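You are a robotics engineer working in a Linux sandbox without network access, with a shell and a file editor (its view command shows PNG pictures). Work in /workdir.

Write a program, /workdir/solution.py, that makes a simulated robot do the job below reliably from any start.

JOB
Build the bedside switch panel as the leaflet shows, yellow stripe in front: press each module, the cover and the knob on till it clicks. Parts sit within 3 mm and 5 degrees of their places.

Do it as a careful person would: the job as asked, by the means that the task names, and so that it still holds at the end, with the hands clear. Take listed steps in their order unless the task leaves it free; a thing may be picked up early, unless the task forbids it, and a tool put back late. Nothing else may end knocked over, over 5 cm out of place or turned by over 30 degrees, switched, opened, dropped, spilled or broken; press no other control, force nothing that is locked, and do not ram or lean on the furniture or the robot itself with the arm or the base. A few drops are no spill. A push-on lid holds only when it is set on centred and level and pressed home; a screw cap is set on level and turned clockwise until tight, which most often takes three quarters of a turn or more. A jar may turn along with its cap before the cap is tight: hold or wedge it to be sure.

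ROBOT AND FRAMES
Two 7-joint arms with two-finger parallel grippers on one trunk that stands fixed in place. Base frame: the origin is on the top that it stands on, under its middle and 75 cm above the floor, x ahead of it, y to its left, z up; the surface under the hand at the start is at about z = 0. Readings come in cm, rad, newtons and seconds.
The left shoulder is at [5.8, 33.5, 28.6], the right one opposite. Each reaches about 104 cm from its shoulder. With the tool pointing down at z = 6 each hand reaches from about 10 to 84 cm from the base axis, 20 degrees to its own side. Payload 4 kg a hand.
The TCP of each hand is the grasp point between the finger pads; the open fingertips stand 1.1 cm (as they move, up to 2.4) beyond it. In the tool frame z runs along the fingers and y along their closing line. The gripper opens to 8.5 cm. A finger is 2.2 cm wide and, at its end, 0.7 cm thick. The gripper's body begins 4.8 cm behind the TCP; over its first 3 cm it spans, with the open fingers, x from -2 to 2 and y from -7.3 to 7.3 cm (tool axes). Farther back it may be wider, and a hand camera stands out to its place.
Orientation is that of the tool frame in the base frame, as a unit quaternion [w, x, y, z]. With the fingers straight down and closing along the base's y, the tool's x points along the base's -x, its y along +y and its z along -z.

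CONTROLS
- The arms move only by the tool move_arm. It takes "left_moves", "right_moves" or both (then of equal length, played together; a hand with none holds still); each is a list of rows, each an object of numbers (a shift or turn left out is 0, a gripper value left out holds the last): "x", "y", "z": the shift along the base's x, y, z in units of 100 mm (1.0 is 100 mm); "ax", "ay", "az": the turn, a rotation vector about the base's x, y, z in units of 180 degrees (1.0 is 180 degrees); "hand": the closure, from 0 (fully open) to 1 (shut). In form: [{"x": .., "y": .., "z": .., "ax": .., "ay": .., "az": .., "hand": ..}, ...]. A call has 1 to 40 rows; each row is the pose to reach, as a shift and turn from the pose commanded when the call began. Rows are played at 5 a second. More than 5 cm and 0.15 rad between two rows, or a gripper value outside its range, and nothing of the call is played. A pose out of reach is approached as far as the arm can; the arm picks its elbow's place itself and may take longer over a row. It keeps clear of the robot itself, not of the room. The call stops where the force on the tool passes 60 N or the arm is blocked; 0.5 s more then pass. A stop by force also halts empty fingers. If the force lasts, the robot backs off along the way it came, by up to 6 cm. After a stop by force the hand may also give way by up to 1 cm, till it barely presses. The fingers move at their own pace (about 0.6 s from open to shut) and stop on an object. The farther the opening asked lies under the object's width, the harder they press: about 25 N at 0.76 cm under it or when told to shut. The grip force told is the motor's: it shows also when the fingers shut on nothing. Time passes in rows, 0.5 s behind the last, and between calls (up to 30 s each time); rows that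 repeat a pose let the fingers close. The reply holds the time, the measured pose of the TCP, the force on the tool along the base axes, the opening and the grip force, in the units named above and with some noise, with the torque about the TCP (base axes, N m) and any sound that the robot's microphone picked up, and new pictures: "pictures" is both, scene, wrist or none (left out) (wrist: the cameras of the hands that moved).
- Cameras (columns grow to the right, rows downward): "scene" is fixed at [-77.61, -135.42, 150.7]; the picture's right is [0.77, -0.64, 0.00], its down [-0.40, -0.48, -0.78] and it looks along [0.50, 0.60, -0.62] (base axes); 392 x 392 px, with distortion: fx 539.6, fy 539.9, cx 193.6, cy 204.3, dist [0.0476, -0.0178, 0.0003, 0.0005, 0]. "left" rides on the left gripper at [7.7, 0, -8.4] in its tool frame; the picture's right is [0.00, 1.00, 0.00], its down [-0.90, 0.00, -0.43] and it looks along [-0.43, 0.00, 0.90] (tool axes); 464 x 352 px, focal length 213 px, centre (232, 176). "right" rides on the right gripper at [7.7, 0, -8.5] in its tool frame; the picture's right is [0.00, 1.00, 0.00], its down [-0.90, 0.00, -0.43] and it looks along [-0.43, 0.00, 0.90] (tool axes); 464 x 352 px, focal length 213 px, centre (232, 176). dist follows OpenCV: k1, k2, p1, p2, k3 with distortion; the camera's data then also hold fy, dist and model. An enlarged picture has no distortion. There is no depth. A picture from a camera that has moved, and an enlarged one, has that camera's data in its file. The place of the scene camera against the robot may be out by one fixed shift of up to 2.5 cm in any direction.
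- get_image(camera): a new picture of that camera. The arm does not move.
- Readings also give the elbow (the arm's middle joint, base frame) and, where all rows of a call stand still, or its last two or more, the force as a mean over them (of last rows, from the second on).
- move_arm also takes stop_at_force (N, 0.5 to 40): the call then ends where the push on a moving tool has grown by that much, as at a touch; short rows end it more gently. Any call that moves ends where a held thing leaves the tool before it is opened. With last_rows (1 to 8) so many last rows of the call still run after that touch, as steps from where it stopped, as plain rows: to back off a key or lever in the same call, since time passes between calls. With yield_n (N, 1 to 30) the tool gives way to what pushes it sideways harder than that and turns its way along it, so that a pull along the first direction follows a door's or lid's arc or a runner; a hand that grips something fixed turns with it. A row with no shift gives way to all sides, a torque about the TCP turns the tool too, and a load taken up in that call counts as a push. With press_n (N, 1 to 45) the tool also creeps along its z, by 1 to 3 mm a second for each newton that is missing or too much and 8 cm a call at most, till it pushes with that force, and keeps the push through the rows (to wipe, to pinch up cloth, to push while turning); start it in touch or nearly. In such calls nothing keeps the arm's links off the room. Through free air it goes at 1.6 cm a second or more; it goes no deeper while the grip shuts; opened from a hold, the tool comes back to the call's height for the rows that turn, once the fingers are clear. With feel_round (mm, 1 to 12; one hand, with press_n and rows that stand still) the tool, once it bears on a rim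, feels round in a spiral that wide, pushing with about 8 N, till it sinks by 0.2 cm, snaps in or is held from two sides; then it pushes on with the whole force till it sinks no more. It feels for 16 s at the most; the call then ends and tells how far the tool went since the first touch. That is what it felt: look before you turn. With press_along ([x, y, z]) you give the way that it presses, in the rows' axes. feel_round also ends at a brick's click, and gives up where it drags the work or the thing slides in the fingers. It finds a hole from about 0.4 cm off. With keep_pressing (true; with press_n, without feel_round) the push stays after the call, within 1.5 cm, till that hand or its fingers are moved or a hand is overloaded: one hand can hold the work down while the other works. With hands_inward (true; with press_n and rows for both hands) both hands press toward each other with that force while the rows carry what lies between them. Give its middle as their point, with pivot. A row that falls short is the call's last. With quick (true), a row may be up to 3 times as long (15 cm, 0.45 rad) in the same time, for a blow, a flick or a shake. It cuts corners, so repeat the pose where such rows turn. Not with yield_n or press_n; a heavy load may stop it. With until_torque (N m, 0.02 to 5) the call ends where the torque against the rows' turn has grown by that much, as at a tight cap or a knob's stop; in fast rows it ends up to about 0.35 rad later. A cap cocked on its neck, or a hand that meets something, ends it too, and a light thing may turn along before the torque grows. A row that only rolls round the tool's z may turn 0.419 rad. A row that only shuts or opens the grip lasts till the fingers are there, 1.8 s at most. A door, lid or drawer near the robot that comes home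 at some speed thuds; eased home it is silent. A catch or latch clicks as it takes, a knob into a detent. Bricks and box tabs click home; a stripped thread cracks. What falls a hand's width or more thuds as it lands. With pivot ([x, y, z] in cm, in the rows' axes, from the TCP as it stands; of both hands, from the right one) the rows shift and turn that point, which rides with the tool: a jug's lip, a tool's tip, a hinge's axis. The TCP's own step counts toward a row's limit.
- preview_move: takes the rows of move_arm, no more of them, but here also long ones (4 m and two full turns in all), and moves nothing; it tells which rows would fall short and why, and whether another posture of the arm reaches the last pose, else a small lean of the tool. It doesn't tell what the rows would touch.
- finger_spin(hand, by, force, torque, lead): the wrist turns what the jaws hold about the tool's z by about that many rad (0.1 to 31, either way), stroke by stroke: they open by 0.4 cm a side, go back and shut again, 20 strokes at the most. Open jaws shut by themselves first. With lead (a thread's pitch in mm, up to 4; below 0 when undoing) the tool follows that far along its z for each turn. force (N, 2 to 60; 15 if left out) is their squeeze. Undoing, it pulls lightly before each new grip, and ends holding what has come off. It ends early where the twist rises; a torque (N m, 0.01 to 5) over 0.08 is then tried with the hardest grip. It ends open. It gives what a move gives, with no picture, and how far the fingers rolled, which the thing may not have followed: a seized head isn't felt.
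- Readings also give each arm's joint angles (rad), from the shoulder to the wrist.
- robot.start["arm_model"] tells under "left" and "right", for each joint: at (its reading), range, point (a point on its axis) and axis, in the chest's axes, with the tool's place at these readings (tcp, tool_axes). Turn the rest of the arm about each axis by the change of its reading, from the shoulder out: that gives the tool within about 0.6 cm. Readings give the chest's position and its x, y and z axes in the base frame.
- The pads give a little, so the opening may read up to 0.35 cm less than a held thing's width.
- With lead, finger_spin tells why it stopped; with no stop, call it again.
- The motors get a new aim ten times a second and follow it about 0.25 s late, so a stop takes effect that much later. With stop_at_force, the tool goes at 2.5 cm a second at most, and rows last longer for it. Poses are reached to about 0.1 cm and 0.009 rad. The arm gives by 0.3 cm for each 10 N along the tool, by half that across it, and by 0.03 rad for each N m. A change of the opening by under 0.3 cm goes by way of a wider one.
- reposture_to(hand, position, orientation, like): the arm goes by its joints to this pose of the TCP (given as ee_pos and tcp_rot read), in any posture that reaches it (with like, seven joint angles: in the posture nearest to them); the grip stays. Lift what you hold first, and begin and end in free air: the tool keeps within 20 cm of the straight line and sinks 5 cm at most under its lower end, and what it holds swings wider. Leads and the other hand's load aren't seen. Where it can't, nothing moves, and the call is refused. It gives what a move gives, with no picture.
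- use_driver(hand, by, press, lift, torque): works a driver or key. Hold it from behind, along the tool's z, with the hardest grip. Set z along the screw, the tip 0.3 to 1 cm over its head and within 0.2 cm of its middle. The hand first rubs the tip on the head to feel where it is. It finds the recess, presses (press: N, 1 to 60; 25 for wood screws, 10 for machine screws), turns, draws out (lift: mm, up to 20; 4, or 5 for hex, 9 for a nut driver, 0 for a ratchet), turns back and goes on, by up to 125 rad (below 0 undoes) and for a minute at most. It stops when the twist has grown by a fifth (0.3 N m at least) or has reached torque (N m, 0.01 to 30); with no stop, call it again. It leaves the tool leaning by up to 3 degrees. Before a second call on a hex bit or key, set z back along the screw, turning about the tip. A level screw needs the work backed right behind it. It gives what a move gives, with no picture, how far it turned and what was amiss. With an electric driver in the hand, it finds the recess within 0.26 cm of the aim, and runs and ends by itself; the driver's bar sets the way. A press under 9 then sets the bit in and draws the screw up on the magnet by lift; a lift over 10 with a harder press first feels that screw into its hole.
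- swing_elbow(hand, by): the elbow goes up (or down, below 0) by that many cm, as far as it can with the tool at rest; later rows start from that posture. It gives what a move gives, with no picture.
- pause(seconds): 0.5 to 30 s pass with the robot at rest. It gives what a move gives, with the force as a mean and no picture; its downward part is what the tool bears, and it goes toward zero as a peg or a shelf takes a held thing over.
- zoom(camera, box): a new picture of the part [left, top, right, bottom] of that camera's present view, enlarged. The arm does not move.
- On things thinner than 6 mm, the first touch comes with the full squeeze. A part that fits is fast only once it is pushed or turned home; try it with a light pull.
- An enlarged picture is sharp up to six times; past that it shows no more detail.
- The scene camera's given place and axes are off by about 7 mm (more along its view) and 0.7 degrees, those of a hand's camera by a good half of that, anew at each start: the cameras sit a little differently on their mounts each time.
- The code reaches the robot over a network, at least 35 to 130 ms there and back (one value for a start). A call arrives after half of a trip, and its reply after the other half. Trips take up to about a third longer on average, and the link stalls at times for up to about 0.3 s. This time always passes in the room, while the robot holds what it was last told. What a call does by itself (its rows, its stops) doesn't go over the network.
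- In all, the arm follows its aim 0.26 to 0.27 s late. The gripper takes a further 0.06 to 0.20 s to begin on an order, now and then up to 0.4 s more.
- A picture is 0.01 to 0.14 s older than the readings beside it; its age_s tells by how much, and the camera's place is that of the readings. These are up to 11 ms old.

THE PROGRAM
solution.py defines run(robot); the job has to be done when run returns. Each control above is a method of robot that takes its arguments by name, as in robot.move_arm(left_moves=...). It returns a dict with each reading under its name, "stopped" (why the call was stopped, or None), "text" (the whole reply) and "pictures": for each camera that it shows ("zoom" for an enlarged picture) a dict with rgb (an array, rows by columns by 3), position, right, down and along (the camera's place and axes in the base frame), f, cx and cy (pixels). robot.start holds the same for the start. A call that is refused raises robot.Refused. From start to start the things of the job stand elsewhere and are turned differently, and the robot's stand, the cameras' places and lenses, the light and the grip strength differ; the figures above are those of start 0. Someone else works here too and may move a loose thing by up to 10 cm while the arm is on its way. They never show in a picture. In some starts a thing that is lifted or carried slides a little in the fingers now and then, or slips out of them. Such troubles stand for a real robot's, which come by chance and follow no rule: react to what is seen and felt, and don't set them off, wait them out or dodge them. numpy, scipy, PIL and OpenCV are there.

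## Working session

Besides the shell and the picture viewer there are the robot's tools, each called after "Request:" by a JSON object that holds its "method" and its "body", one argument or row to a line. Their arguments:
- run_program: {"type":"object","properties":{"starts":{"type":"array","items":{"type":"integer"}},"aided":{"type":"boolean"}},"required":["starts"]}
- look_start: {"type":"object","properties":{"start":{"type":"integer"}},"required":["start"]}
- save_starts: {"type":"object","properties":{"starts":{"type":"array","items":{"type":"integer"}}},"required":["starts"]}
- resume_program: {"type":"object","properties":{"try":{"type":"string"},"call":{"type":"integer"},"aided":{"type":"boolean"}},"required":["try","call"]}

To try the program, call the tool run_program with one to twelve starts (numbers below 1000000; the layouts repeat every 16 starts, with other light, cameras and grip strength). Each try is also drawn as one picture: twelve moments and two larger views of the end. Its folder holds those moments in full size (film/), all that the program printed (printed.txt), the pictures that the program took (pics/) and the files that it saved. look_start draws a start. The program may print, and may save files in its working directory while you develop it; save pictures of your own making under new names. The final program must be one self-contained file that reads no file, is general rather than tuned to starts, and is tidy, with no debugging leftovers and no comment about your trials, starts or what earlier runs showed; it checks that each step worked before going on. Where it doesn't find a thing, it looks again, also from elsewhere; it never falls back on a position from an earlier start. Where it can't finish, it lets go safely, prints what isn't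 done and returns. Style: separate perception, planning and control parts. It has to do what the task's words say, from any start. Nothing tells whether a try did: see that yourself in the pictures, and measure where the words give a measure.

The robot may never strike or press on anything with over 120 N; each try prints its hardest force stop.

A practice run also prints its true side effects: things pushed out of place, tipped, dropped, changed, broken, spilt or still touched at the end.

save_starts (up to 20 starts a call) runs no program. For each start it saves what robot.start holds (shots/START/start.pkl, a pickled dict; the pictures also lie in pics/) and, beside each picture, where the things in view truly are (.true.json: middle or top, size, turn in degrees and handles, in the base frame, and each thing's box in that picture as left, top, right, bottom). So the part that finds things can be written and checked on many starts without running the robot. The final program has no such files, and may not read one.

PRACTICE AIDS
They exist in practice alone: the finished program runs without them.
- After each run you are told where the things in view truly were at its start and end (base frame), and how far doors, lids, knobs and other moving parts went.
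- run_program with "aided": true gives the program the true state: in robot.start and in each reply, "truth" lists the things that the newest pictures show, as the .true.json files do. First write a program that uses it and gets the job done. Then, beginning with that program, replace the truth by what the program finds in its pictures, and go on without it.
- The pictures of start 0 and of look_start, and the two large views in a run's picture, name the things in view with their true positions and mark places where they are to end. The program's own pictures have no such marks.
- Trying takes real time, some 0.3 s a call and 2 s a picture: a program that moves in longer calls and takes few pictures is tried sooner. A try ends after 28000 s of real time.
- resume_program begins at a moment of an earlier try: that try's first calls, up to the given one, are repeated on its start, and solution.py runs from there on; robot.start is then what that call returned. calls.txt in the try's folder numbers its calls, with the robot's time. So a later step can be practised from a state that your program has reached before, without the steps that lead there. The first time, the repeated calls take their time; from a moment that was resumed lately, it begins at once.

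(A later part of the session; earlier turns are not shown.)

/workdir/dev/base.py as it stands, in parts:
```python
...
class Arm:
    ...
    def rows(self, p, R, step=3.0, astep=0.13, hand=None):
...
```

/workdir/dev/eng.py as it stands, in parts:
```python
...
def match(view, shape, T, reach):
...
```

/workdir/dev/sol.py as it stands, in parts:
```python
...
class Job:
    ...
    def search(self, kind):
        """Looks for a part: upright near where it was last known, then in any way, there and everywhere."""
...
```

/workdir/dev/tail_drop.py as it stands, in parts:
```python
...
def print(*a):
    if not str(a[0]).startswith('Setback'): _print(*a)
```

Request:
{"method": "run_program", "body": {
  "starts": [7020,7021,7022,7023,8001,8004,8006,8007,8008,8012,8014,8015]
}}

```text
start 7020: the program ran to its end; ended at 546 s after 269 calls; force stops 0; side effects: none; picture: runs/025_start7020/film.png
truly, at the start (base frame, cm): switch frame middle [19.8, -1.0, 1.8], turned 4.0 degrees; fan module middle [21.7, 20.1, 3.0], turned 106.0 degrees; light module middle [29.6, 20.6, 2.6], turned 32.0 degrees; light module middle [22.0, 32.0, 2.6], turned -90.0 degrees; privacy module middle [31.0, 32.0, 2.6], turned -90.0 degrees; charger module middle [31.0, 25.5, 2.5], turned -90.0 degrees; three pin module middle [22.6, -20.8, 2.5], turned -89.0 degrees; fan knob middle [22.8, -30.8, 1.6], turned -89.0 degrees; cover plate middle [31.7, -25.6, 2.1], turned -89.0 degrees; kettle switch middle [47.8, 18.4, 19.7], turned to 0.0 degrees (shut 0.0, open 14.0); kettle lid middle [48.4, 28.6, 19.2], turned to -0.0 degrees (shut 0.0, open 80.0); kettle middle [48.2, 25.8, 10.8], turned -93.0 degrees; switch panel leaflet middle [51.2, -27.5,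 13.3], turned -90.0 degrees; kettle base middle [48.4, 28.5, 1.2], turned -93.0 degrees; kettle cord middle [59.2, 15.6, 0.4]; kettle plug middle [67.9, 40.9, 7.0], turned -90.0 degrees
truly, at the end (base frame, cm): switch frame middle [21.2, 1.1, 1.8], turned -90.0 degrees; fan module middle [21.2, 7.8, 3.5], turned -89.0 degrees; light module middle [21.2, 4.4, 3.1], turned -89.0 degrees; light module middle [21.2, 2.2, 3.2], turned -89.0 degrees; privacy module middle [21.2, -0.1, 3.1], turned -90.0 degrees; charger module middle [21.3, -2.3, 3.0], turned -90.0 degrees; three pin module middle [21.3, -5.7, 3.0], turned -90.0 degrees; fan knob middle [21.2, 7.8, 5.4], turned -88.0 degrees; cover plate middle [21.2, 1.1, 4.0], turned -90.0 degrees; kettle lid middle [48.4, 28.6, 19.2], turned to -0.0 degrees (shut 0.0, open 80.0); kettle switch middle [47.8, 18.4, 19.7], turned to 0.0 degrees (shut 0.0, open 14.0); lid middle [53.5, -62.0, 21.0], turned -80.0 degrees; switch panel leaflet middle [51.2, -27.5, 13.3], turned -90.0 degrees; kettle middle [48.2, 25.8, 10.8], turned -93.0 degrees; glass middle [40.5, 44.4, 5.0], turned -70.0 degrees; spray bottle middle [48.4, 55.9, 10.3], turned -157.0 degrees
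truly, parts that move: kettle switch turns from 0 (shut) to 14 (open) degrees: 0 at the start, 0 to 0 on the way, 0 at the end; kettle lid turns from 0 (shut) to 80 (open) degrees: -0 at the start, -0 to -0 on the way, -0 at the end; spray trigger turns from 0 (shut) to 20 (open) degrees: -0 at the start, -0 to -0 on the way, -0 at the end; middle desk drawer slides from 0 (shut) to 350 (open) mm: 0 at the start, 0 to 0 on the way, 0 at the end; left desk drawer slides from 0 (shut) to 350 (open) mm: 0 at the start, 0 to 0 on the way, 0 at the end
Setback: the fingers met something at the frame.
Setback: the frame did not come along.
Setback: the light module is no longer where it was.
Setback: the privacy module does not go in.
Setback: the knob does not go in.
The panel is built.
calls 270 pictures 77 cpu 47

start 7021: the program ran to its end; ended at 444 s after 224 calls; force stops 0; side effects: none; picture: runs/025_start7021/film.png
truly, at the start (base frame, cm): switch frame middle [20.1, -1.5, 1.8], turned -88.0 degrees; fan module middle [17.0, 22.0, 3.0], turned -90.0 degrees; light module middle [26.0, 19.0, 2.6], turned -90.0 degrees; light module middle [17.0, 32.0, 2.6], turned -90.0 degrees; privacy module middle [26.0, 32.0, 2.6], turned -90.0 degrees; charger module middle [26.0, 25.5, 2.5], turned -90.0 degrees; fan knob middle [17.0, -32.0, 1.6], turned -90.0 degrees; cover plate middle [26.0, -27.0, 2.1], turned -90.0 degrees; kettle switch middle [42.8, 18.4, 19.7], turned to 0.0 degrees (shut 0.0, open 14.0); kettle lid middle [43.4, 28.6, 19.2], turned to -0.0 degrees (shut 0.0, open 80.0); switch panel leaflet middle [45.4, -27.7, 13.3], turned -90.0 degrees; kettle middle [43.2, 25.8, 10.8], turned -93.0 degrees; kettle cord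 middle [54.2, 15.6, 0.4]; kettle base middle [43.4, 28.5, 1.2], turned -93.0 degrees; cover board middle [21.5, -27.0, 0.8], turned -90.0 degrees; module board middle [21.5, 25.5, 0.4], turned -90.0 degrees
truly, at the end (base frame, cm): switch frame middle [20.1, -1.5, 1.8], turned -88.0 degrees; fan module middle [19.9, 5.3, 3.5], turned -88.0 degrees; light module middle [20.0, 1.9, 3.1], turned -88.0 degrees; light module middle [20.1, -0.3, 3.1], turned -88.0 degrees; privacy module middle [20.1, -2.6, 3.1], turned -89.0 degrees; charger module middle [20.2, -4.8, 3.0], turned -88.0 degrees; three pin module middle [20.3, -8.2, 3.0], turned -88.0 degrees; fan knob middle [19.9, 5.3, 5.4], turned -89.0 degrees; cover plate middle [20.1, -1.5, 4.0], turned -88.0 degrees; kettle lid middle [43.4, 28.6, 19.2], turned to -0.0 degrees (shut 0.0, open 80.0); lid middle [48.5, -62.0, 21.0], turned -80.0 degrees; hair dryer middle [41.0, 72.4, 41.8], turned -89.0 degrees; kettle switch middle [42.8, 18.4, 19.7], turned to 0.0 degrees (shut 0.0, open 14.0); spray trigger middle [42.8, 58.2, 16.7], turned to -0.0 degrees (shut 0.0, open 20.0); switch panel leaflet middle [45.4, -27.7, 13.3], turned -90.0 degrees; coiled cord middle [37.4, 74.1, 26.4]
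truly, parts that move: kettle switch turns from 0 (shut) to 14 (open) degrees: 0 at the start, 0 to 0 on the way, 0 at the end; kettle lid turns from 0 (shut) to 80 (open) degrees: -0 at the start, -0 to -0 on the way, -0 at the end; spray trigger turns from 0 (shut) to 20 (open) degrees: -0 at the start, -0 to -0 on the way, -0 at the end; middle desk drawer slides from 0 (shut) to 350 (open) mm: 0 at the start, 0 to 0 on the way, 0 at the end; left desk drawer slides from 0 (shut) to 350 (open) mm: 0 at the start, 0 to 0 on the way, 0 at the end
Setback: the privacy module does not go in.
Setback: the knob does not go in.
The panel is built.
calls 225 pictures 64 cpu 35

start 7022: the program ran to its end; ended at 569 s after 256 calls; force stops 0; side effects: none; picture: runs/025_start7022/film.png
truly, at the start (base frame, cm): switch frame middle [21.0, 10.0, 1.8], turned -90.0 degrees; fan module middle [17.0, 32.0, 3.0], turned -90.0 degrees; light module middle [26.0, 29.0, 2.6], turned -90.0 degrees; light module middle [17.0, 42.0, 2.6], turned -90.0 degrees; privacy module middle [26.0, 42.0, 2.6], turned -90.0 degrees; charger module middle [26.0, 35.5, 2.5], turned -90.0 degrees; three pin module middle [17.0, -12.0, 2.5], turned -90.0 degrees; fan knob middle [17.0, -22.0, 1.6], turned -90.0 degrees; cover plate middle [26.0, -17.0, 2.1], turned -90.0 degrees; spray trigger middle [41.1, 69.6, 16.7], turned to -0.0 degrees (shut 0.0, open 20.0); kettle lid middle [43.4, 38.6, 19.2], turned to -0.0 degrees (shut 0.0, open 80.0); kettle plug middle [62.9, 50.9, 7.0], turned -90.0 degrees; kettle socket switch middle [64.1, 54.8, 7.5], turned to 14.0 degrees (shut 0.0, open 14.0); glass middle [35.5, 54.4, 5.0], turned -70.0 degrees; spray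 bottle middle [38.9, 69.0, 10.3], turned -164.0 degrees; kettle middle [43.2, 35.8, 10.8], turned -93.0 degrees
truly, at the end (base frame, cm): switch frame middle [21.0, 10.0, 1.8], turned -90.0 degrees; fan module middle [21.0, 16.8, 3.5], turned -90.0 degrees; light module middle [21.0, 13.4, 3.1], turned -89.0 degrees; light module middle [21.0, 11.1, 3.1], turned -89.0 degrees; privacy module middle [21.0, 8.9, 3.1], turned -90.0 degrees; charger module middle [21.1, 6.6, 3.0], turned 90.0 degrees; three pin module middle [21.0, 3.3, 3.0], turned -90.0 degrees; fan knob middle [21.0, 16.8, 5.4], turned -90.0 degrees; cover plate middle [21.0, 10.0, 4.0], turned -90.0 degrees; kettle lid middle [43.4, 38.6, 19.2], turned to -0.0 degrees (shut 0.0, open 80.0); lid middle [48.5, -52.0, 21.0], turned -80.0 degrees; kettle switch middle [42.8, 28.4, 19.7], turned to 0.0 degrees (shut 0.0, open 14.0); lid middle [48.0, -63.0, 21.0], turned -110.0 degrees; kettle middle [43.2, 35.8, 10.8], turned -93.0 degrees; still water bottle middle [48.5, -52.0, 10.7], turned -80.0 degrees; spray trigger middle [41.1, 69.6, 16.7], turned to -0.0 degrees (shut 0.0, open 20.0)
truly, parts that move: spray trigger turns from 0 (shut) to 20 (open) degrees: -0 at the start, -0 to -0 on the way, -0 at the end; kettle lid turns from 0 (shut) to 80 (open) degrees: -0 at the start, -0 to -0 on the way, -0 at the end; kettle socket switch turns from 0 (shut) to 14 (open) degrees: 14 at the start, 14 to 14 on the way, 14 at the end; kettle switch turns from 0 (shut) to 14 (open) degrees: 0 at the start, 0 to 0 on the way, 0 at the end; middle desk drawer slides from 0 (shut) to 350 (open) mm: 0 at the start, 0 to 0 on the way, 0 at the end; left desk drawer slides from 0 (shut) to 350 (open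) mm: 0 at the start, 0 to 0 on the way, 0 at the end
Setback: the knob does not go in.
The panel is built.
calls 257 pictures 72 cpu 51

start 7023: the program ran to its end; ended at 639 s after 299 calls; force stops 0; side effects: none; picture: runs/025_start7023/film.png
truly, at the start (base frame, cm): switch frame middle [14.4, -5.9, 1.8], turned 92.0 degrees; fan module middle [23.7, 17.4, 3.0], turned -150.0 degrees; light module middle [31.0, 14.0, 2.6], turned -90.0 degrees; light module middle [22.0, 27.0, 2.6], turned -90.0 degrees; privacy module middle [31.0, 27.0, 2.6], turned -90.0 degrees; charger module middle [30.1, 21.5, 2.5], turned 26.0 degrees; three pin module middle [22.0, -27.0, 2.5], turned -90.0 degrees; fan knob middle [22.0, -37.0, 1.6], turned -90.0 degrees; cover plate middle [31.0, -32.0, 2.1], turned -90.0 degrees; kettle switch middle [47.8, 13.4, 19.7], turned to 0.0 degrees (shut 0.0, open 14.0); kettle lid middle [48.4, 23.6, 19.2], turned to -0.0 degrees (shut 0.0, open 80.0); switch panel leaflet middle [51.2, -32.5, 13.3], turned -90.0 degrees; kettle middle [48.2, 20.8, 10.8], turned -93.0 degrees; kettle base middle [48.4, 23.5, 1.2], turned -93.0 degrees; kettle cord middle [59.2, 10.6, 0.4]; module board middle [26.5, 20.5, 0.4], turned -90.0 degrees
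truly, at the end (base frame, cm): switch frame middle [21.5, -4.9, 1.8], turned -90.0 degrees; fan module middle [21.5, 1.9, 3.5], turned -90.0 degrees; light module middle [21.5, -1.5, 3.1], turned -90.0 degrees; light module middle [21.5, -3.8, 3.1], turned -90.0 degrees; privacy module middle [21.5, -6.0, 3.1], turned -90.0 degrees; charger module middle [21.5, -8.3, 3.0], turned 91.0 degrees; three pin module middle [21.5, -11.6, 3.0], turned -90.0 degrees; fan knob middle [21.5, 1.9, 5.4], turned -90.0 degrees; cover plate middle [21.5, -4.9, 4.0], turned -90.0 degrees; kettle lid middle [48.4, 23.6, 19.2], turned to -0.0 degrees (shut 0.0, open 80.0); kettle switch middle [47.8, 13.4, 19.7], turned to 0.0 degrees (shut 0.0, open 14.0); lid middle [53.5, -67.0, 21.0], turned -80.0 degrees; switch panel leaflet middle [51.2, -32.5, 13.3], turned -90.0 degrees; glass middle [40.5, 39.4, 5.0], turned -70.0 degrees; spray bottle middle [49.0, 50.0, 10.3], turned -162.0 degrees; kettle middle [48.2, 20.8, 10.8], turned -93.0 degrees
truly, parts that move: kettle switch turns from 0 (shut) to 14 (open) degrees: 0 at the start, 0 to 0 on the way, 0 at the end; kettle lid turns from 0 (shut) to 80 (open) degrees: -0 at the start, -0 to -0 on the way, -0 at the end; middle desk drawer slides from 0 (shut) to 350 (open) mm: 0 at the start, 0 to 0 on the way, 0 at the end
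Setback: the fingers met something at the frame.
Setback: the light module is no longer where it was.
Setback: the charger module was not gripped.
Setback: the charger module slipped out of the fingers.
Setback: the charger module does not go in.
The panel is built.
calls 300 pictures 86 cpu 61

start 8001: the program ran to its end; ended at 574 s after 265 calls; force stops 0; side effects: none; picture: runs/025_start8001/film.png
truly, at the start (base frame, cm): switch frame middle [19.2, 8.8, 1.8], turned -85.0 degrees; fan module middle [18.1, 32.9, 3.0], turned -166.0 degrees; light module middle [26.0, 29.0, 2.6], turned -90.0 degrees; light module middle [17.0, 42.0, 2.6], turned -90.0 degrees; privacy module middle [26.0, 42.0, 2.6], turned -90.0 degrees; charger module middle [26.0, 35.5, 2.5], turned -90.0 degrees; three pin module middle [17.0, -12.0, 2.5], turned -90.0 degrees; fan knob middle [17.0, -22.0, 1.6], turned -90.0 degrees; cover plate middle [26.0, -17.0, 2.1], turned -90.0 degrees; kettle lid middle [43.4, 38.6, 19.2], turned to -0.0 degrees (shut 0.0, open 80.0); spray trigger middle [41.9, 70.3, 16.7], turned to -0.0 degrees (shut 0.0, open 20.0); glass middle [35.5, 54.4, 5.0], turned -70.0 degrees; kettle switch middle [42.8, 28.4, 19.7], turned to 0.0 degrees (shut 0.0, open 14.0); spray bottle middle [39.7, 69.6, 10.3], turned -164.0 degrees; kettle middle [43.2, 35.8, 10.8], turned -93.0 degrees; kettle plug middle [62.9, 50.9, 7.0], turned -90.0 degrees
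truly, at the end (base frame, cm): switch frame middle [19.2, 8.8, 1.8], turned -85.0 degrees; fan module middle [18.6, 15.5, 3.5], turned -85.0 degrees; light module middle [18.9, 12.2, 3.1], turned -85.0 degrees; light module middle [19.1, 9.9, 3.1], turned -85.0 degrees; privacy module middle [19.3, 7.7, 3.1], turned -84.0 degrees; charger module middle [19.6, 5.5, 3.0], turned 96.0 degrees; three pin module middle [19.8, 2.1, 3.0], turned -85.0 degrees; fan knob middle [18.6, 15.5, 5.4], turned -84.0 degrees; cover plate middle [19.2, 8.8, 4.0], turned -84.0 degrees; kettle lid middle [43.4, 38.6, 19.2], turned to -0.0 degrees (shut 0.0, open 80.0); kettle switch middle [42.8, 28.4, 19.7], turned to 0.0 degrees (shut 0.0, open 14.0); lid middle [48.5, -52.0, 21.0], turned -80.0 degrees; lid middle [48.0, -63.0, 21.0], turned -110.0 degrees; kettle middle [43.2, 35.8, 10.8], turned -93.0 degrees; still water bottle middle [48.5, -52.0, 10.7], turned -80.0 degrees; spray trigger middle [41.9, 70.3, 16.7], turned to -0.0 degrees (shut 0.0, open 20.0)
truly, parts that move: kettle lid turns from 0 (shut) to 80 (open) degrees: -0 at the start, -0 to -0 on the way, -0 at the end; spray trigger turns from 0 (shut) to 20 (open) degrees: -0 at the start, -0 to -0 on the way, -0 at the end; kettle switch turns from 0 (shut) to 14 (open) degrees: 0 at the start, 0 to 0 on the way, 0 at the end; middle desk drawer slides from 0 (shut) to 350 (open) mm: 0 at the start, 0 to 0 on the way, 0 at the end; left desk drawer slides from 0 (shut) to 350 (open) mm: 0 at the start, 0 to 0 on the way, 0 at the end
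Setback: the light module does not go in.
Setback: the light module is no longer where it was.
The panel is built.
calls 266 pictures 74 cpu 53

start 8004: the program ran to its end; ended at 497 s after 242 calls; force stops 0; side effects: none; picture: runs/025_start8004/film.png
truly, at the start (base frame, cm): switch frame middle [20.7, -5.8, 1.8], turned -91.0 degrees; fan module middle [17.0, 17.0, 3.0], turned -90.0 degrees; light module middle [25.1, 15.7, 2.6], turned 12.0 degrees; light module middle [17.0, 27.0, 2.6], turned -90.0 degrees; privacy module middle [26.0, 27.0, 2.6], turned -90.0 degrees; charger module middle [24.5, 22.0, 2.5], turned 137.0 degrees; three pin module middle [17.5, -26.8, 2.5], turned -88.0 degrees; fan knob middle [17.9, -36.8, 1.6], turned -88.0 degrees; cover plate middle [26.7, -31.5, 2.1], turned -88.0 degrees; kettle switch middle [42.8, 13.4, 19.7], turned to 0.0 degrees (shut 0.0, open 14.0); kettle lid middle [43.4, 23.6, 19.2], turned to -0.0 degrees (shut 0.0, open 80.0); kettle middle [43.2, 20.8, 10.8], turned -93.0 degrees; switch panel leaflet middle [44.1, -32.0, 13.3], turned -89.0 degrees; kettle cord middle [54.2, 10.6, 0.4]; kettle base middle [43.3, 23.5, 1.2], turned -93.0 degrees; kettle plug middle [62.9, 36.0, 7.0], turned -90.0 degrees
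truly, at the end (base frame, cm): switch frame middle [20.7, -5.8, 1.8], turned -91.0 degrees; fan module middle [20.8, 0.9, 3.5], turned -91.0 degrees; light module middle [20.8, -2.4, 3.1], turned -90.0 degrees; light module middle [20.7, -4.7, 3.1], turned -91.0 degrees; privacy module middle [20.7, -6.9, 3.2], turned -91.0 degrees; charger module middle [20.6, -9.2, 3.0], turned 89.0 degrees; three pin module middle [20.6, -12.6, 3.0], turned -91.0 degrees; fan knob middle [20.8, 0.9, 5.4], turned -91.0 degrees; cover plate middle [20.7, -5.8, 4.0], turned -91.0 degrees; kettle lid middle [43.4, 23.6, 19.2], turned to -0.0 degrees (shut 0.0, open 80.0); kettle switch middle [42.8, 13.4, 19.7], turned to 0.0 degrees (shut 0.0, open 14.0); lid middle [48.5, -67.0, 21.0], turned -80.0 degrees; switch panel leaflet middle [44.1, -32.0, 13.3], turned -89.0 degrees; kettle middle [43.2, 20.8, 10.8], turned -93.0 degrees; kettle plug middle [62.9, 36.0, 7.0], turned -90.0 degrees; kettle socket switch middle [64.1, 39.9, 7.5], turned to 14.0 degrees (shut 0.0, open 14.0)
truly, parts that move: kettle switch turns from 0 (shut) to 14 (open) degrees: 0 at the start, 0 to 0 on the way, 0 at the end; kettle lid turns from 0 (shut) to 80 (open) degrees: -0 at the start, -0 to -0 on the way, -0 at the end; spray trigger turns from 0 (shut) to 20 (open) degrees: -0 at the start, -0 to -0 on the way, -0 at the end; middle desk drawer slides from 0 (shut) to 350 (open) mm: 0 at the start, 0 to 0 on the way, 0 at the end; left desk drawer slides from 0 (shut) to 350 (open) mm: 0 at the start, 0 to 0 on the way, 0 at the end; kettle socket switch turns from 0 (shut) to 14 (open) degrees: 14 at the start, 14 to 14 on the way, 14 at the end
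Setback: the fan module does not go in.
Setback: the privacy module is no longer where it was.
Setback: the charger module does not go in.
Setback: the knob does not go in.
The panel is built.
calls 243 pictures 70 cpu 40

start 8006: the program ran to its end; ended at 420 s after 206 calls; force stops 0; side effects: none; picture: runs/025_start8006/film.png
truly, at the start (base frame, cm): switch frame middle [21.0, 0.0, 1.8], turned -90.0 degrees; fan module middle [17.0, 22.0, 3.0], turned -90.0 degrees; light module middle [26.0, 19.0, 2.6], turned -90.0 degrees; light module middle [17.0, 32.0, 2.6], turned -90.0 degrees; privacy module middle [26.0, 32.0, 2.6], turned -90.0 degrees; charger module middle [26.0, 25.5, 2.5], turned -90.0 degrees; fan knob middle [17.0, -32.0, 1.6], turned -90.0 degrees; cover plate middle [26.0, -27.0, 2.1], turned -90.0 degrees; kettle switch middle [42.8, 18.4, 19.7], turned to 0.0 degrees (shut 0.0, open 14.0); kettle lid middle [43.4, 28.6, 19.2], turned to -0.0 degrees (shut 0.0, open 80.0); kettle middle [43.2, 25.8, 10.8], turned -93.0 degrees; switch panel leaflet middle [46.2, -27.5, 13.3], turned -90.0 degrees; kettle cord middle [54.2, 15.6, 0.4]; kettle base middle [43.4, 28.5, 1.2], turned -93.0 degrees; module board middle [21.5, 25.5, 0.4], turned -90.0 degrees; kettle plug middle [62.9, 40.9, 7.0], turned -90.0 degrees
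truly, at the end (base frame, cm): switch frame middle [21.0, 0.0, 1.8], turned -90.0 degrees; fan module middle [21.0, 6.8, 3.5], turned -90.0 degrees; light module middle [21.0, 3.4, 3.1], turned -89.0 degrees; light module middle [21.0, 1.1, 3.1], turned -90.0 degrees; privacy module middle [21.0, -1.1, 3.2], turned -90.0 degrees; charger module middle [21.0, -3.4, 3.0], turned -90.0 degrees; three pin module middle [21.0, -6.7, 3.0], turned -90.0 degrees; fan knob middle [21.0, 6.8, 5.4], turned -90.0 degrees; cover plate middle [21.0, 0.0, 4.0], turned -90.0 degrees; kettle lid middle [43.4, 28.6, 19.2], turned to -0.0 degrees (shut 0.0, open 80.0); lid middle [48.5, -62.0, 21.0], turned -80.0 degrees; hair dryer middle [41.0, 72.4, 41.8], turned -89.0 degrees; kettle switch middle [42.8, 18.4, 19.7], turned to 0.0 degrees (shut 0.0, open 14.0); switch panel leaflet middle [46.2, -27.5, 13.3], turned -90.0 degrees; coiled cord middle [37.4, 74.1, 26.4]; kettle middle [43.2, 25.8, 10.8], turned -93.0 degrees
truly, parts that move: kettle switch turns from 0 (shut) to 14 (open) degrees: 0 at the start, 0 to 0 on the way, 0 at the end; kettle lid turns from 0 (shut) to 80 (open) degrees: -0 at the start, -0 to -0 on the way, -0 at the end; spare socket switch turns from 0 (shut) to 14 (open) degrees: 0 at the start, 0 to 0 on the way, 0 at the end; middle desk drawer slides from 0 (shut) to 350 (open) mm: 0 at the start, 0 to 0 on the way, 0 at the end; left desk drawer slides from 0 (shut) to 350 (open) mm: 0 at the start, 0 to 0 on the way, 0 at the end
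The panel is built.
calls 207 pictures 60 cpu 30

start 8007: the program ran to its end; ended at 476 s after 229 calls; force stops 0; side effects: none; picture: runs/025_start8007/film.png
truly, at the start (base frame, cm): switch frame middle [24.5, -10.7, 1.8], turned -91.0 degrees; fan module middle [23.1, 14.0, 3.0], turned -80.0 degrees; light module middle [31.0, 9.0, 2.6], turned -90.0 degrees; light module middle [21.2, 21.4, 2.6], turned -178.0 degrees; privacy module middle [30.0, 22.5, 2.6], turned -49.0 degrees; charger module middle [29.7, 14.9, 2.5], turned -62.0 degrees; three pin module middle [22.0, -32.0, 2.5], turned -90.0 degrees; fan knob middle [22.0, -42.0, 1.6], turned -90.0 degrees; cover plate middle [31.0, -37.0, 2.1], turned -90.0 degrees; kettle switch middle [47.8, 8.4, 19.7], turned to 0.0 degrees (shut 0.0, open 14.0); kettle lid middle [48.4, 18.6, 19.2], turned to -0.0 degrees (shut 0.0, open 80.0); lid middle [53.5, -72.0, 21.0], turned -80.0 degrees; kettle middle [48.2, 15.8, 10.8], turned -93.0 degrees; kettle cord middle [59.2, 5.6, 0.4]; switch panel leaflet middle [47.7, -36.7, 13.3], turned -88.0 degrees; still water bottle middle [53.5, -72.0, 10.7], turned -80.0 degrees
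truly, at the end (base frame, cm): switch frame middle [24.5, -10.7, 1.8], turned -91.0 degrees; fan module middle [24.7, -3.9, 3.5], turned -91.0 degrees; light module middle [24.6, -7.3, 3.1], turned -91.0 degrees; light module middle [24.5, -9.6, 3.1], turned -91.0 degrees; privacy module middle [24.5, -11.8, 3.1], turned -91.0 degrees; charger module middle [24.4, -14.1, 3.0], turned -91.0 degrees; three pin module middle [24.4, -17.4, 3.0], turned -91.0 degrees; fan knob middle [24.7, -3.9, 5.4], turned -92.0 degrees; cover plate middle [24.5, -10.7, 4.0], turned -91.0 degrees; kettle lid middle [48.4, 18.6, 19.2], turned to -0.0 degrees (shut 0.0, open 80.0); switch panel leaflet middle [47.7, -36.7, 13.3], turned -88.0 degrees; kettle switch middle [47.8, 8.4, 19.7], turned to 0.0 degrees (shut 0.0, open 14.0); glass middle [40.5, 34.4, 5.0], turned -70.0 degrees; lid middle [53.5, -72.0, 21.0], turned -80.0 degrees; kettle middle [48.2, 15.8, 10.8], turned -93.0 degrees
truly, parts that move: kettle switch turns from 0 (shut) to 14 (open) degrees: 0 at the start, 0 to 0 on the way, 0 at the end; kettle lid turns from 0 (shut) to 80 (open) degrees: -0 at the start, -0 to -0 on the way, -0 at the end; middle desk drawer slides from 0 (shut) to 350 (open) mm: 0 at the start, 0 to 0 on the way, 0 at the end
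Setback: the knob does not go in.
The panel is built.
calls 230 pictures 64 cpu 32

start 8008: the program ran to its end; ended at 473 s after 225 calls; force stops 0; side effects: none; picture: runs/025_start8008/film.png
truly, at the start (base frame, cm): switch frame middle [21.6, -1.9, 1.8], turned -172.0 degrees; fan module middle [23.3, 28.7, 3.0], turned -163.0 degrees; light module middle [31.0, 24.0, 2.6], turned -90.0 degrees; light module middle [21.6, 35.6, 2.6], turned 22.0 degrees; privacy module middle [29.3, 37.8, 2.6], turned -157.0 degrees; charger module middle [29.8, 29.2, 2.5], turned 34.0 degrees; three pin module middle [22.0, -17.0, 2.5], turned -90.0 degrees; fan knob middle [22.0, -27.0, 1.6], turned -90.0 degrees; cover plate middle [31.0, -22.0, 2.1], turned -90.0 degrees; kettle switch middle [47.8, 23.4, 19.7], turned to 0.0 degrees (shut 0.0, open 14.0); kettle lid middle [48.4, 33.6, 19.2], turned to -0.0 degrees (shut 0.0, open 80.0); kettle middle [48.2, 30.8, 10.8], turned -93.0 degrees; switch panel leaflet middle [51.2, -22.5, 13.3], turned -90.0 degrees; kettle base middle [48.4, 33.5, 1.2], turned -93.0 degrees; kettle cord middle [59.2, 20.6, 0.4]; glass middle [40.5, 49.4, 5.0], turned -70.0 degrees
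truly, at the end (base frame, cm): switch frame middle [21.6, 5.0, 1.8], turned -90.0 degrees; fan module middle [21.6, 11.8, 3.5], turned -90.0 degrees; light module middle [21.6, 8.4, 3.1], turned -90.0 degrees; light module middle [21.6, 6.1, 3.1], turned -90.0 degrees; privacy module middle [21.6, 3.9, 3.1], turned -90.0 degrees; charger module middle [21.6, 1.6, 3.0], turned 90.0 degrees; three pin module middle [21.6, -1.7, 3.0], turned -90.0 degrees; fan knob middle [21.6, 11.8, 5.4], turned -91.0 degrees; cover plate middle [21.6, 5.0, 4.0], turned -90.0 degrees; kettle lid middle [48.4, 33.6, 19.2], turned to -0.0 degrees (shut 0.0, open 80.0); kettle switch middle [47.8, 23.4, 19.7], turned to 0.0 degrees (shut 0.0, open 14.0); lid middle [53.5, -57.0, 21.0], turned -80.0 degrees; spray trigger middle [46.0, 62.5, 16.7], turned to -0.0 degrees (shut 0.0, open 20.0); kettle middle [48.2, 30.8, 10.8], turned -93.0 degrees; lid middle [53.0, -68.0, 21.0], turned -110.0 degrees; hair dryer middle [46.0, 77.4, 41.8], turned -89.0 degrees
truly, parts that move: kettle switch turns from 0 (shut) to 14 (open) degrees: 0 at the start, 0 to 0 on the way, 0 at the end; kettle lid turns from 0 (shut) to 80 (open) degrees: -0 at the start, -0 to -0 on the way, -0 at the end; spray trigger turns from 0 (shut) to 20 (open) degrees: -0 at the start, -0 to -0 on the way, -0 at the end; middle desk drawer slides from 0 (shut) to 350 (open) mm: 0 at the start, 0 to 0 on the way, 0 at the end; left desk drawer slides from 0 (shut) to 350 (open) mm: 0 at the start, 0 to 0 on the way, 0 at the end
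Setback: the cover does not go in.
The panel is built.
calls 226 pictures 65 cpu 32

start 8012: the program ran to its end; ended at 471 s after 224 calls; force stops 0; side effects: none; picture: runs/025_start8012/film.png
truly, at the start (base frame, cm): switch frame middle [19.8, -1.0, 1.8], turned 4.0 degrees; fan module middle [21.7, 20.1, 3.0], turned 106.0 degrees; light module middle [29.6, 20.6, 2.6], turned 32.0 degrees; light module middle [22.0, 32.0, 2.6], turned -90.0 degrees; privacy module middle [31.0, 32.0, 2.6], turned -90.0 degrees; charger module middle [31.0, 25.5, 2.5], turned -90.0 degrees; three pin module middle [22.6, -20.8, 2.5], turned -89.0 degrees; fan knob middle [22.8, -30.8, 1.6], turned -89.0 degrees; cover plate middle [31.7, -25.6, 2.1], turned -89.0 degrees; kettle switch middle [47.8, 18.4, 19.7], turned to 0.0 degrees (shut 0.0, open 14.0); kettle lid middle [48.4, 28.6, 19.2], turned to -0.0 degrees (shut 0.0, open 80.0); switch panel leaflet middle [51.2, -27.5, 13.3], turned -90.0 degrees; kettle middle [48.2, 25.8, 10.8], turned -93.0 degrees; spare socket switch middle [64.1, -45.3, 6.4], turned to 0.0 degrees (shut 0.0, open 14.0); cover board middle [27.2, -25.7, 0.8], turned -89.0 degrees; kettle base middle [48.4, 28.5, 1.2], turned -93.0 degrees
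truly, at the end (base frame, cm): switch frame middle [21.3, 1.0, 1.8], turned -90.0 degrees; fan module middle [21.3, 7.7, 3.5], turned -90.0 degrees; light module middle [21.4, 2.1, 3.1], turned -89.0 degrees; light module middle [21.3, 4.3, 3.1], turned -89.0 degrees; privacy module middle [21.3, -0.2, 3.1], turned -91.0 degrees; charger module middle [21.4, -2.4, 3.0], turned -89.0 degrees; three pin module middle [21.3, -5.8, 3.0], turned -90.0 degrees; fan knob middle [21.3, 7.7, 5.4], turned -89.0 degrees; cover plate middle [21.3, 1.0, 4.0], turned -90.0 degrees; kettle lid middle [48.4, 28.6, 19.2], turned to -0.0 degrees (shut 0.0, open 80.0); kettle switch middle [47.8, 18.4, 19.7], turned to 0.0 degrees (shut 0.0, open 14.0); hair dryer middle [46.0, 72.4, 41.8], turned -89.0 degrees; lid middle [53.5, -62.0, 21.0], turned -80.0 degrees; coiled cord middle [42.4, 74.1, 26.4]; switch panel leaflet middle [51.2, -27.5, 13.3], turned -90.0 degrees; kettle middle [48.2, 25.8, 10.8], turned -93.0 degrees
truly, parts that move: kettle switch turns from 0 (shut) to 14 (open) degrees: 0 at the start, 0 to 0 on the way, 0 at the end; kettle lid turns from 0 (shut) to 80 (open) degrees: -0 at the start, -0 to -0 on the way, -0 at the end; spare socket switch turns from 0 (shut) to 14 (open) degrees: 0 at the start, 0 to 0 on the way, 0 at the end; spray trigger turns from 0 (shut) to 20 (open) degrees: -0 at the start, -0 to -0 on the way, -0 at the end; middle desk drawer slides from 0 (shut) to 350 (open) mm: 0 at the start, 0 to 0 on the way, 0 at the end; left desk drawer slides from 0 (shut) to 350 (open) mm: 0 at the start, 0 to 0 on the way, 0 at the end
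The panel is built.
calls 225 pictures 63 cpu 33

start 8014: the program ran to its end; ended at 562 s after 256 calls; force stops 0; side effects: none; picture: runs/025_start8014/film.png
truly, at the start (base frame, cm): switch frame middle [21.0, 10.0, 1.8], turned -90.0 degrees; fan module middle [17.0, 32.0, 3.0], turned -90.0 degrees; light module middle [26.0, 29.0, 2.6], turned -90.0 degrees; light module middle [17.0, 42.0, 2.6], turned -90.0 degrees; privacy module middle [26.0, 42.0, 2.6], turned -90.0 degrees; charger module middle [26.0, 35.5, 2.5], turned -90.0 degrees; three pin module middle [17.0, -12.0, 2.5], turned -90.0 degrees; fan knob middle [17.0, -22.0, 1.6], turned -90.0 degrees; cover plate middle [26.0, -17.0, 2.1], turned -90.0 degrees; kettle lid middle [43.4, 38.6, 19.2], turned to -0.0 degrees (shut 0.0, open 80.0); kettle switch middle [42.8, 28.4, 19.7], turned to 0.0 degrees (shut 0.0, open 14.0); kettle middle [43.2, 35.8, 10.8], turned -93.0 degrees; kettle plug middle [62.9, 50.9, 7.0], turned -90.0 degrees; kettle base middle [43.4, 38.5, 1.2], turned -93.0 degrees; kettle socket switch middle [64.1, 54.8, 7.5], turned to 14.0 degrees (shut 0.0, open 14.0); glass middle [35.5, 54.4, 5.0], turned -70.0 degrees
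truly, at the end (base frame, cm): switch frame middle [21.0, 10.0, 1.8], turned -90.0 degrees; fan module middle [21.0, 16.8, 3.5], turned -90.0 degrees; light module middle [21.0, 13.4, 3.1], turned -89.0 degrees; light module middle [21.0, 11.1, 3.1], turned -90.0 degrees; privacy module middle [21.0, 8.9, 3.2], turned -90.0 degrees; charger module middle [21.1, 6.6, 3.0], turned 90.0 degrees; three pin module middle [21.0, 3.3, 3.0], turned -91.0 degrees; fan knob middle [21.0, 16.8, 5.4], turned -90.0 degrees; cover plate middle [21.0, 10.0, 4.0], turned -90.0 degrees; kettle lid middle [43.4, 38.6, 19.2], turned to -0.0 degrees (shut 0.0, open 80.0); lid middle [48.5, -52.0, 21.0], turned -80.0 degrees; kettle switch middle [42.8, 28.4, 19.7], turned to 0.0 degrees (shut 0.0, open 14.0); lid middle [48.0, -63.0, 21.0], turned -110.0 degrees; kettle middle [43.2, 35.8, 10.8], turned -93.0 degrees; still water bottle middle [48.5, -52.0, 10.7], turned -80.0 degrees; sparkling water bottle middle [48.0, -63.0, 10.7], turned -110.0 degrees
truly, parts that move: kettle lid turns from 0 (shut) to 80 (open) degrees: -0 at the start, -0 to -0 on the way, -0 at the end; kettle switch turns from 0 (shut) to 14 (open) degrees: 0 at the start, 0 to 0 on the way, 0 at the end; kettle socket switch turns from 0 (shut) to 14 (open) degrees: 14 at the start, 14 to 14 on the way, 14 at the end; middle desk drawer slides from 0 (shut) to 350 (open) mm: 0 at the start, 0 to 0 on the way, 0 at the end
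Setback: the knob does not go in.
The panel is built.
calls 257 pictures 72 cpu 51

start 8015: the program ran to its end; ended at 527 s after 249 calls; force stops 0; side effects: none; picture: runs/025_start8015/film.png
truly, at the start (base frame, cm): switch frame middle [14.4, -5.9, 1.8], turned 92.0 degrees; fan module middle [23.7, 17.4, 3.0], turned -150.0 degrees; light module middle [31.0, 14.0, 2.6], turned -90.0 degrees; light module middle [22.0, 27.0, 2.6], turned -90.0 degrees; privacy module middle [31.0, 27.0, 2.6], turned -90.0 degrees; charger module middle [30.1, 21.5, 2.5], turned 26.0 degrees; three pin module middle [22.0, -27.0, 2.5], turned -90.0 degrees; fan knob middle [22.0, -37.0, 1.6], turned -90.0 degrees; cover plate middle [31.0, -32.0, 2.1], turned -90.0 degrees; kettle switch middle [47.8, 13.4, 19.7], turned to 0.0 degrees (shut 0.0, open 14.0); switch panel leaflet middle [51.2, -32.5, 13.3], turned -90.0 degrees; kettle lid middle [48.4, 23.6, 19.2], turned to -0.0 degrees (shut 0.0, open 80.0); kettle middle [48.2, 20.8, 10.8], turned -93.0 degrees; cover board middle [26.5, -32.0, 0.8], turned -90.0 degrees; module board middle [26.5, 20.5, 0.4], turned -90.0 degrees; kettle base middle [48.4, 23.5, 1.2], turned -93.0 degrees
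truly, at the end (base frame, cm): switch frame middle [21.4, -5.1, 1.8], turned -90.0 degrees; fan module middle [21.4, 1.7, 3.5], turned -90.0 degrees; light module middle [21.5, -1.7, 3.1], turned -90.0 degrees; light module middle [21.4, -3.9, 3.2], turned -90.0 degrees; privacy module middle [21.4, -6.2, 3.1], turned -91.0 degrees; charger module middle [21.5, -8.4, 3.0], turned 90.0 degrees; three pin module middle [21.4, -11.8, 3.0], turned -90.0 degrees; fan knob middle [21.4, 1.7, 5.4], turned -90.0 degrees; cover plate middle [21.4, -5.1, 4.0], turned -90.0 degrees; kettle lid middle [48.4, 23.6, 19.2], turned to -0.0 degrees (shut 0.0, open 80.0); kettle switch middle [47.8, 13.4, 19.7], turned to 0.0 degrees (shut 0.0, open 14.0); lid middle [53.5, -67.0, 21.0], turned -80.0 degrees; switch panel leaflet middle [51.2, -32.5, 13.3], turned -90.0 degrees; glass middle [40.5, 39.4, 5.0], turned -70.0 degrees; spray bottle middle [49.0, 50.0, 10.3], turned -162.0 degrees; kettle middle [48.2, 20.8, 10.8], turned -93.0 degrees
truly, parts that move: kettle switch turns from 0 (shut) to 14 (open) degrees: 0 at the start, 0 to 0 on the way, 0 at the end; kettle lid turns from 0 (shut) to 80 (open) degrees: -0 at the start, -0 to -0 on the way, -0 at the end; middle desk drawer slides from 0 (shut) to 350 (open) mm: 0 at the start, 0 to 0 on the way, 0 at the end
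Setback: the fingers met something at the frame.
Setback: the three pin module does not go in.
The panel is built.
calls 250 pictures 66 cpu 34
```

```bash
cd /workdir/dev; for s in 7020 7023 8015; do echo == $s; head -9 ../runs/025_start$s/notes.txt | cut -c1-170; done; echo; grep -n -B6 -A14 "was not gripped" ../runs/025_start7023/notes.txt | cut -c1-170; cat show.py | head -40
```

```text
== 7020
[40]    frame frame@[19.82, -1.01, 0.0],4,0,s0.97
[42]      [19.97, -1.1, 4.79] F=[-0.5, -0.2, 0.2] gap=5.93   the force on the tool changed by as much as  
[42] SETBACK the fingers met something at the frame
[45]    frame frame@[19.85, -1.03, 0.0],4,0,s0.97
[48]    frame frame@[19.81, -1.02, 0.0],4,0,s0.96
[54]    frame frame@[20.51, -0.21, 0.0],4,0,s0.97
[54] SETBACK the frame did not come along
[56]    frame frame@[20.51, -0.21, 0.0],4,0,s0.98
[59]    frame frame@[20.5, -0.22, 0.0],4,0,s0.92
== 7023
[42]    frame frame@[14.32, -6.07, 0.0],92,0,s0.93
[44]      [14.38, -6.31, 4.81] F=[0.5, 0.7, 0.5] gap=5.93  the force on the tool changed by as much as w 
[44] SETBACK the fingers met something at the frame
[47]    frame frame@[14.29, -6.06, 0.0],92,0,s0.93
[50]    frame frame@[14.32, -6.07, 0.0],92,0,s0.89
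[59]    frame frame@[21.42, -4.99, 0.0],-90,0,s0.93
[59] pick right fan m@[23.62, 17.25, 0.8],-150,0,s0.98 g(w=4.48,c=0.0,lean=0)
[64]    re fan m@[23.65, 17.32, 0.86],-150,0,s0.98
[67]    re fan m@[23.68, 17.34, 0.87],-150,0,s0.98
== 8015
[41]    frame frame@[14.33, -5.97, 0.0],92,0,s0.92
[43]      [14.25, -5.77, 4.61] F=[-0.1, 0.1, -0.1] gap=5.91  the force on the tool changed by as much as w 
[43] SETBACK the fingers met something at the frame
[46]    frame frame@[14.29, -5.97, 0.0],92,0,s0.93
[49]    frame frame@[14.3, -5.95, 0.0],92,0,s0.92
[58]    frame frame@[21.34, -5.1, 0.0],-90,0,s0.93
[58] pick right fan m@[23.6, 17.35, 0.8],-150,0,s0.98 g(w=4.48,c=0.0,lean=0)
[63]    re fan m@[23.7, 17.38, 0.88],-150,0,s0.98
[66]    re fan m@[23.7, 17.37, 0.88],-150,0,s0.98

53-[154] press priva
54-[156]      [21.36, -6.38, 7.15] F=[-0.1, 1.2, 2.7] gap=0.0 snap  the force on the tool changed by as much as  
55-[157]   press -> 
56-[157] pick right charg@[30.03, 21.39, 0.8],-154,0,s0.87 g(w=4.48,c=2.2,lean=0)
57-[161]    re charg@[30.04, 21.42, 0.87],-154,0,s0.87
58-[164]    re charg@[30.06, 21.42, 0.86],-154,0,s0.87
59:[166] SETBACK the charger module was not gripped
60-[167] search charg
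61-[170]   search -> charg@[29.39, 23.07, 0.8],-155,0,s0.85
62-[170] pick right charg@[29.39, 23.07, 0.8],-155,0,s0.85 g(w=4.48,c=2.2,lean=0)
63-[173]    re charg@[29.41, 23.04, 0.88],-156,0,s0.85
64-[176]    re charg@[29.43, 23.09, 0.83],-155,0,s0.85
65-[179]      [21.48, -8.6, 11.26] F=[0.2, -0.2, -0.6] gap=0.0  : the held thing left the tool; the commanded 
66-[179] SETBACK the charger module slipped out of the fingers
67-[186]    frame frame@[21.42, -4.98, 0.0],-90,0,s0.85
68-[186]    placed charg@[-0.1, 0.14, 2.37],0,1,s0.30
69-[186]   look_at_place -> 
70-[186] search charg
71-[202]   inspect charg@[22.08, -8.96, 3.69],-99,28,s0.95 -> charg@[22.11, -8.96, 3.62],-98,28,s0.96
72-[202]   search -> charg@[22.11, -8.96, 3.62],-98,28,s0.96
73-[202] pick left charg@[22.11, -8.96, 3.62],-98,28,s0.96 g(w=4.48,c=0.8,lean=22)
import sys, pickle, numpy as np
def load(run):
    import glob, cv2
    run=str(run); d=glob.glob(f'/workdir/runs/{int(run.split(":")[0]):03d}_'+('start'+run.split(':')[1] if ':' in run else '*'))[0]
    log=pickle.load(open(d+'/log.pkl','rb'))
    for _,_,r in log[1:]:
        for p in r.get('pictures',{}).values():
            if 'png' in p: p['rgb']=cv2.imdecode(p['png'],1)
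    return log
if __name__=='__main__':
    log=load(sys.argv[1]); a,b=int(sys.argv[2]),int(sys.argv[3])
    for n,(name,kw,r) in list(enumerate(log))[a:b+1]:
        s='left' if ('left_moves' in kw or kw.get('hand')=='left' or kw.get('camera')=='left') else 'right'
        o={k:v for k,v in kw.items() if 'moves' not in k and k not in('box','hand','camera')}
        rows=kw.get(s+'_moves',[])
        if name=='zoom':
            print(n,'zoom',s,'f',r['pictures']['zoom']['f'],[(t['name'][:9],t['centre'],t['yaw'],t['tilt']) for t in r.get('truth',[]) if any(t['name'].endswith(k) for k in('module','frame','cover plate','fan knob'))] if len(sys.argv)>4 else '')
        else:
            print(n,name[:5],s[0],len(rows),o or '',r.get('time_s'),r.get(s+'_ee_pos'),'F',r.get(s+'_wrist_force'),'gap',r.get(s+'_finger_gap'),r.get(s+'_grip_force'),*(['q',r.get(s+'_joint angles'),r.get(s+'_elbow')] if len(sys.argv)>5 else []),r.get('heard') or '',(r.get('stopped') or '')[:70])
```

```bash
cd /workdir/dev; python3 show.py 25:7023 41 52 | cut -c1-190; echo; python3 show.py 25:7020 39 56 | cut -c1-190; echo; python3 show.py 25:7023 162 167 | cut -c1-190
```

```text
41 swing l 0 {'by': 40} 120.1 [14.21, -6.1, 11.47] F [-0.6, 0.4, 0.2] gap 5.93 0.0  
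42 zoom left f 213.0 
43 move_ l 4  121.6 [14.42, -5.93, 6.45] F [-0.4, -0.7, 0.2] gap 5.93 0.3  
44 move_ l 9 {'stop_at_force': 6} 123.9 [14.38, -6.31, 4.81] F [0.5, 0.7, 0.5] gap 5.93 0.1  stopped in row 8 (left hand): the force on the tool changed by as much
45 move_ l 7  125.9 [14.28, -6.23, 11.95] F [-0.5, 0.7, 0.0] gap 5.93 0.1  
46 move_ l 7  127.9 [14.35, -6.11, 11.42] F [-0.7, -0.5, 0.4] gap 5.93 0.0  
47 zoom left f 213.0 
48 move_ l 4  129.4 [14.28, -6.06, 6.35] F [-0.6, -0.3, 0.3] gap 5.93 0.1  
49 move_ l 9 {'stop_at_force': 6} 131.8 [14.31, -5.99, 4.41] F [0.2, 1.3, 0.8] gap 5.93 0.1  
50 zoom left f 213.0 
51 move_ l 1  133.7 [14.29, -5.91, 4.39] F [-0.3, 3.0, 2.7] gap 4.75 27.4  
52 move_ l 6  135.5 [14.31, -6.09, 5.38] F [0.4, 0.5, -14.2] gap 4.75 27.2  

39 move_ r 22  116.6 [19.81, -1.08, 11.41] F [0.2, 0.2, 0.5] gap 5.93 0.0  
40 zoom right f 213.0 
41 move_ r 4  118.2 [19.7, -0.88, 6.26] F [0.2, 0.1, 0.0] gap 5.93 0.0  
42 move_ r 9 {'stop_at_force': 6} 120.4 [19.97, -1.1, 4.79] F [-0.5, -0.2, 0.2] gap 5.93 0.0  stopped in row 8 (right hand): the force on the tool changed by as muc
43 move_ r 7  122.4 [19.96, -1.12, 11.76] F [-0.3, -0.1, -1.0] gap 5.93 0.1  
44 move_ r 7  124.4 [19.85, -1.03, 11.45] F [-0.2, -1.0, -1.0] gap 5.93 0.0  
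45 zoom right f 213.0 
46 move_ r 4  126.0 [19.93, -1.14, 6.41] F [-0.6, 0.1, -0.3] gap 5.93 0.0  
47 move_ r 9 {'stop_at_force': 6} 128.4 [19.82, -0.88, 4.55] F [0.1, -0.7, 0.3] gap 5.93 0.0  
48 zoom right f 213.0 
49 move_ r 1  130.3 [19.76, -0.86, 4.59] F [-4.5, 0.3, 1.0] gap 4.79 34.2  
50 move_ r 6  132.6 [19.82, -0.9, 5.55] F [-0.4, -0.3, 0.5] gap 0.26 31.1  
51 move_ r 5  134.2 [20.44, 0.14, 5.52] F [-8.0, -13.7, 10.8] gap 0.26 30.7  
52 move_ r 1  135.8 [20.44, 0.15, 5.52] F [-0.1, 0.7, -0.3] gap 5.91 0.0  
53 move_ r 8  138.0 [20.84, 1.08, 13.31] F [-0.4, 1.4, -0.3] gap 5.91 0.1  
54 zoom right f 213.0 
55 move_ r 7  140.2 [20.57, -0.29, 11.54] F [0.3, -0.3, 0.2] gap 5.91 0.0  
56 zoom right f 213.0 

162 move_ r 4  361.4 [29.89, 21.27, 8.3] F [0.0, 0.9, -0.5] gap 5.5 0.0  
163 move_ r 11 {'stop_at_force': 5} 364.3 [29.7, 21.36, 5.99] F [0.3, 0.3, 0.2] gap 5.5 0.1  
164 zoom right f 858.8 
165 move_ r 1  366.4 [29.85, 21.62, 6.49] F [0.6, 2.4, 6.7] gap 0.0 16.9  
166 move_ r 1  368.0 [29.83, 21.61, 6.51] F [-0.3, 0.1, -0.2] gap 5.45 0.0  
167 move_ r 7  370.0 [29.73, 21.23, 12.9] F [-0.3, -1.1, 0.6] gap 5.45 0.1  
```

```bash
cd /workdir/dev; cat > stats.py <<'EOF'
import glob,re,collections,sys
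tab=collections.defaultdict(collections.Counter); rows=[]
for f in sorted(sum([glob.glob(f'/workdir/runs/{r:03d}_start*/notes.txt') for r in map(int,sys.argv[1:])],[])):
    cur=None
    for ln in open(f):
        m=re.match(r'\[(\d+)\] pick (\w+) (.....?)@.*g\(w=([\d.]+),c=([\d.]+),lean=(\d+)\)',ln)
        if m:
            cur=(m[3].strip(),m[4],m[5]); tab[cur]['n']+=1; at=(f.split('/')[-2],m[1],m[6]); continue
        m=re.search(r'SETBACK (.*)',ln)
        if m and cur:
            for k in ('slipped','not gripped','does not go in','met something','not clicked','turned in'):
                if k in m[1]:
                    tab[cur][k]+=1
                    if k in('slipped','not gripped'): rows.append((at,cur,k))
for k in sorted(tab): print(k,dict(tab[k]))
for r in rows: print(r)
EOF
python3 stats.py 18 21 22 25
```

```text
('charg', '4.48', '0.0') {'n': 31, 'does not go in': 3}
('charg', '4.48', '0.5') {'n': 5, 'slipped': 1}
('charg', '4.48', '0.8') {'n': 5, 'does not go in': 2}
('charg', '4.48', '2.2') {'n': 4, 'not gripped': 1, 'slipped': 1}
('cover', '5.90', '1.4') {'n': 42, 'does not go in': 3, 'slipped': 3, 'not clicked': 10}
('cover', '5.90', '1.8') {'n': 5}
('fan m', '4.44', '1.5') {'n': 13, 'slipped': 2}
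('fan m', '4.48', '0.0') {'n': 35, 'does not go in': 1}
('knob', '2.60', '0.8') {'n': 2}
('knob', '2.60', '1.4') {'n': 17, 'does not go in': 4}
('knob', '2.60', '1.8') {'n': 30, 'slipped': 3, 'does not go in': 10}
('knob', '2.60', '2.2') {'n': 2, 'does not go in': 2}
('light', '2.19', '1.5') {'n': 7}
('light', '2.19', '2.9') {'n': 6, 'does not go in': 1}
('light', '2.19', '3.3') {'n': 10, 'does not go in': 3}
('light', '2.19', '3.7') {'n': 1}
('light', '4.48', '0.0') {'n': 63, 'does not go in': 3}
('light', '4.48', '0.8') {'n': 7, 'does not go in': 1}
('light', '4.48', '1.3') {'n': 1}
('light', '4.48', '2.2') {'n': 1}
('priva', '2.19', '2.9') {'n': 1}
('priva', '2.19', '3.3') {'n': 3}
('priva', '2.19', '3.7') {'n': 1}
('priva', '4.48', '0.0') {'n': 30, 'met something': 1, 'does not go in': 3}
('priva', '4.48', '0.8') {'n': 17, 'does not go in': 3, 'met something': 1}
('priva', '4.48', '1.8') {'n': 1}
('three', '4.48', '0.0') {'n': 43, 'does not go in': 3, 'met something': 1}
('three', '4.48', '1.4') {'n': 1}
(('018_start1009', '33', '22'), ('fan m', '4.44', '1.5'), 'slipped')
(('018_start1012', '208', '12'), ('knob', '2.60', '1.8'), 'slipped')
(('018_start1012', '296', '90'), ('knob', '2.60', '1.8'), 'slipped')
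(('021_start3009', '33', '22'), ('fan m', '4.44', '1.5'), 'slipped')
(('021_start3009', '308', '12'), ('cover', '5.90', '1.4'), 'slipped')
(('021_start3011', '201', '12'), ('knob', '2.60', '1.8'), 'slipped')
(('021_start3017', '194', '0'), ('cover', '5.90', '1.4'), 'slipped')
(('022_start5006', '203', '12'), ('cover', '5.90', '1.4'), 'slipped')
(('022_start5009', '163', '12'), ('charg', '4.48', '0.5'), 'slipped')
(('025_start7023', '157', '0'), ('charg', '4.48', '2.2'), 'not gripped')
(('025_start7023', '170', '0'), ('charg', '4.48', '2.2'), 'slipped')
```

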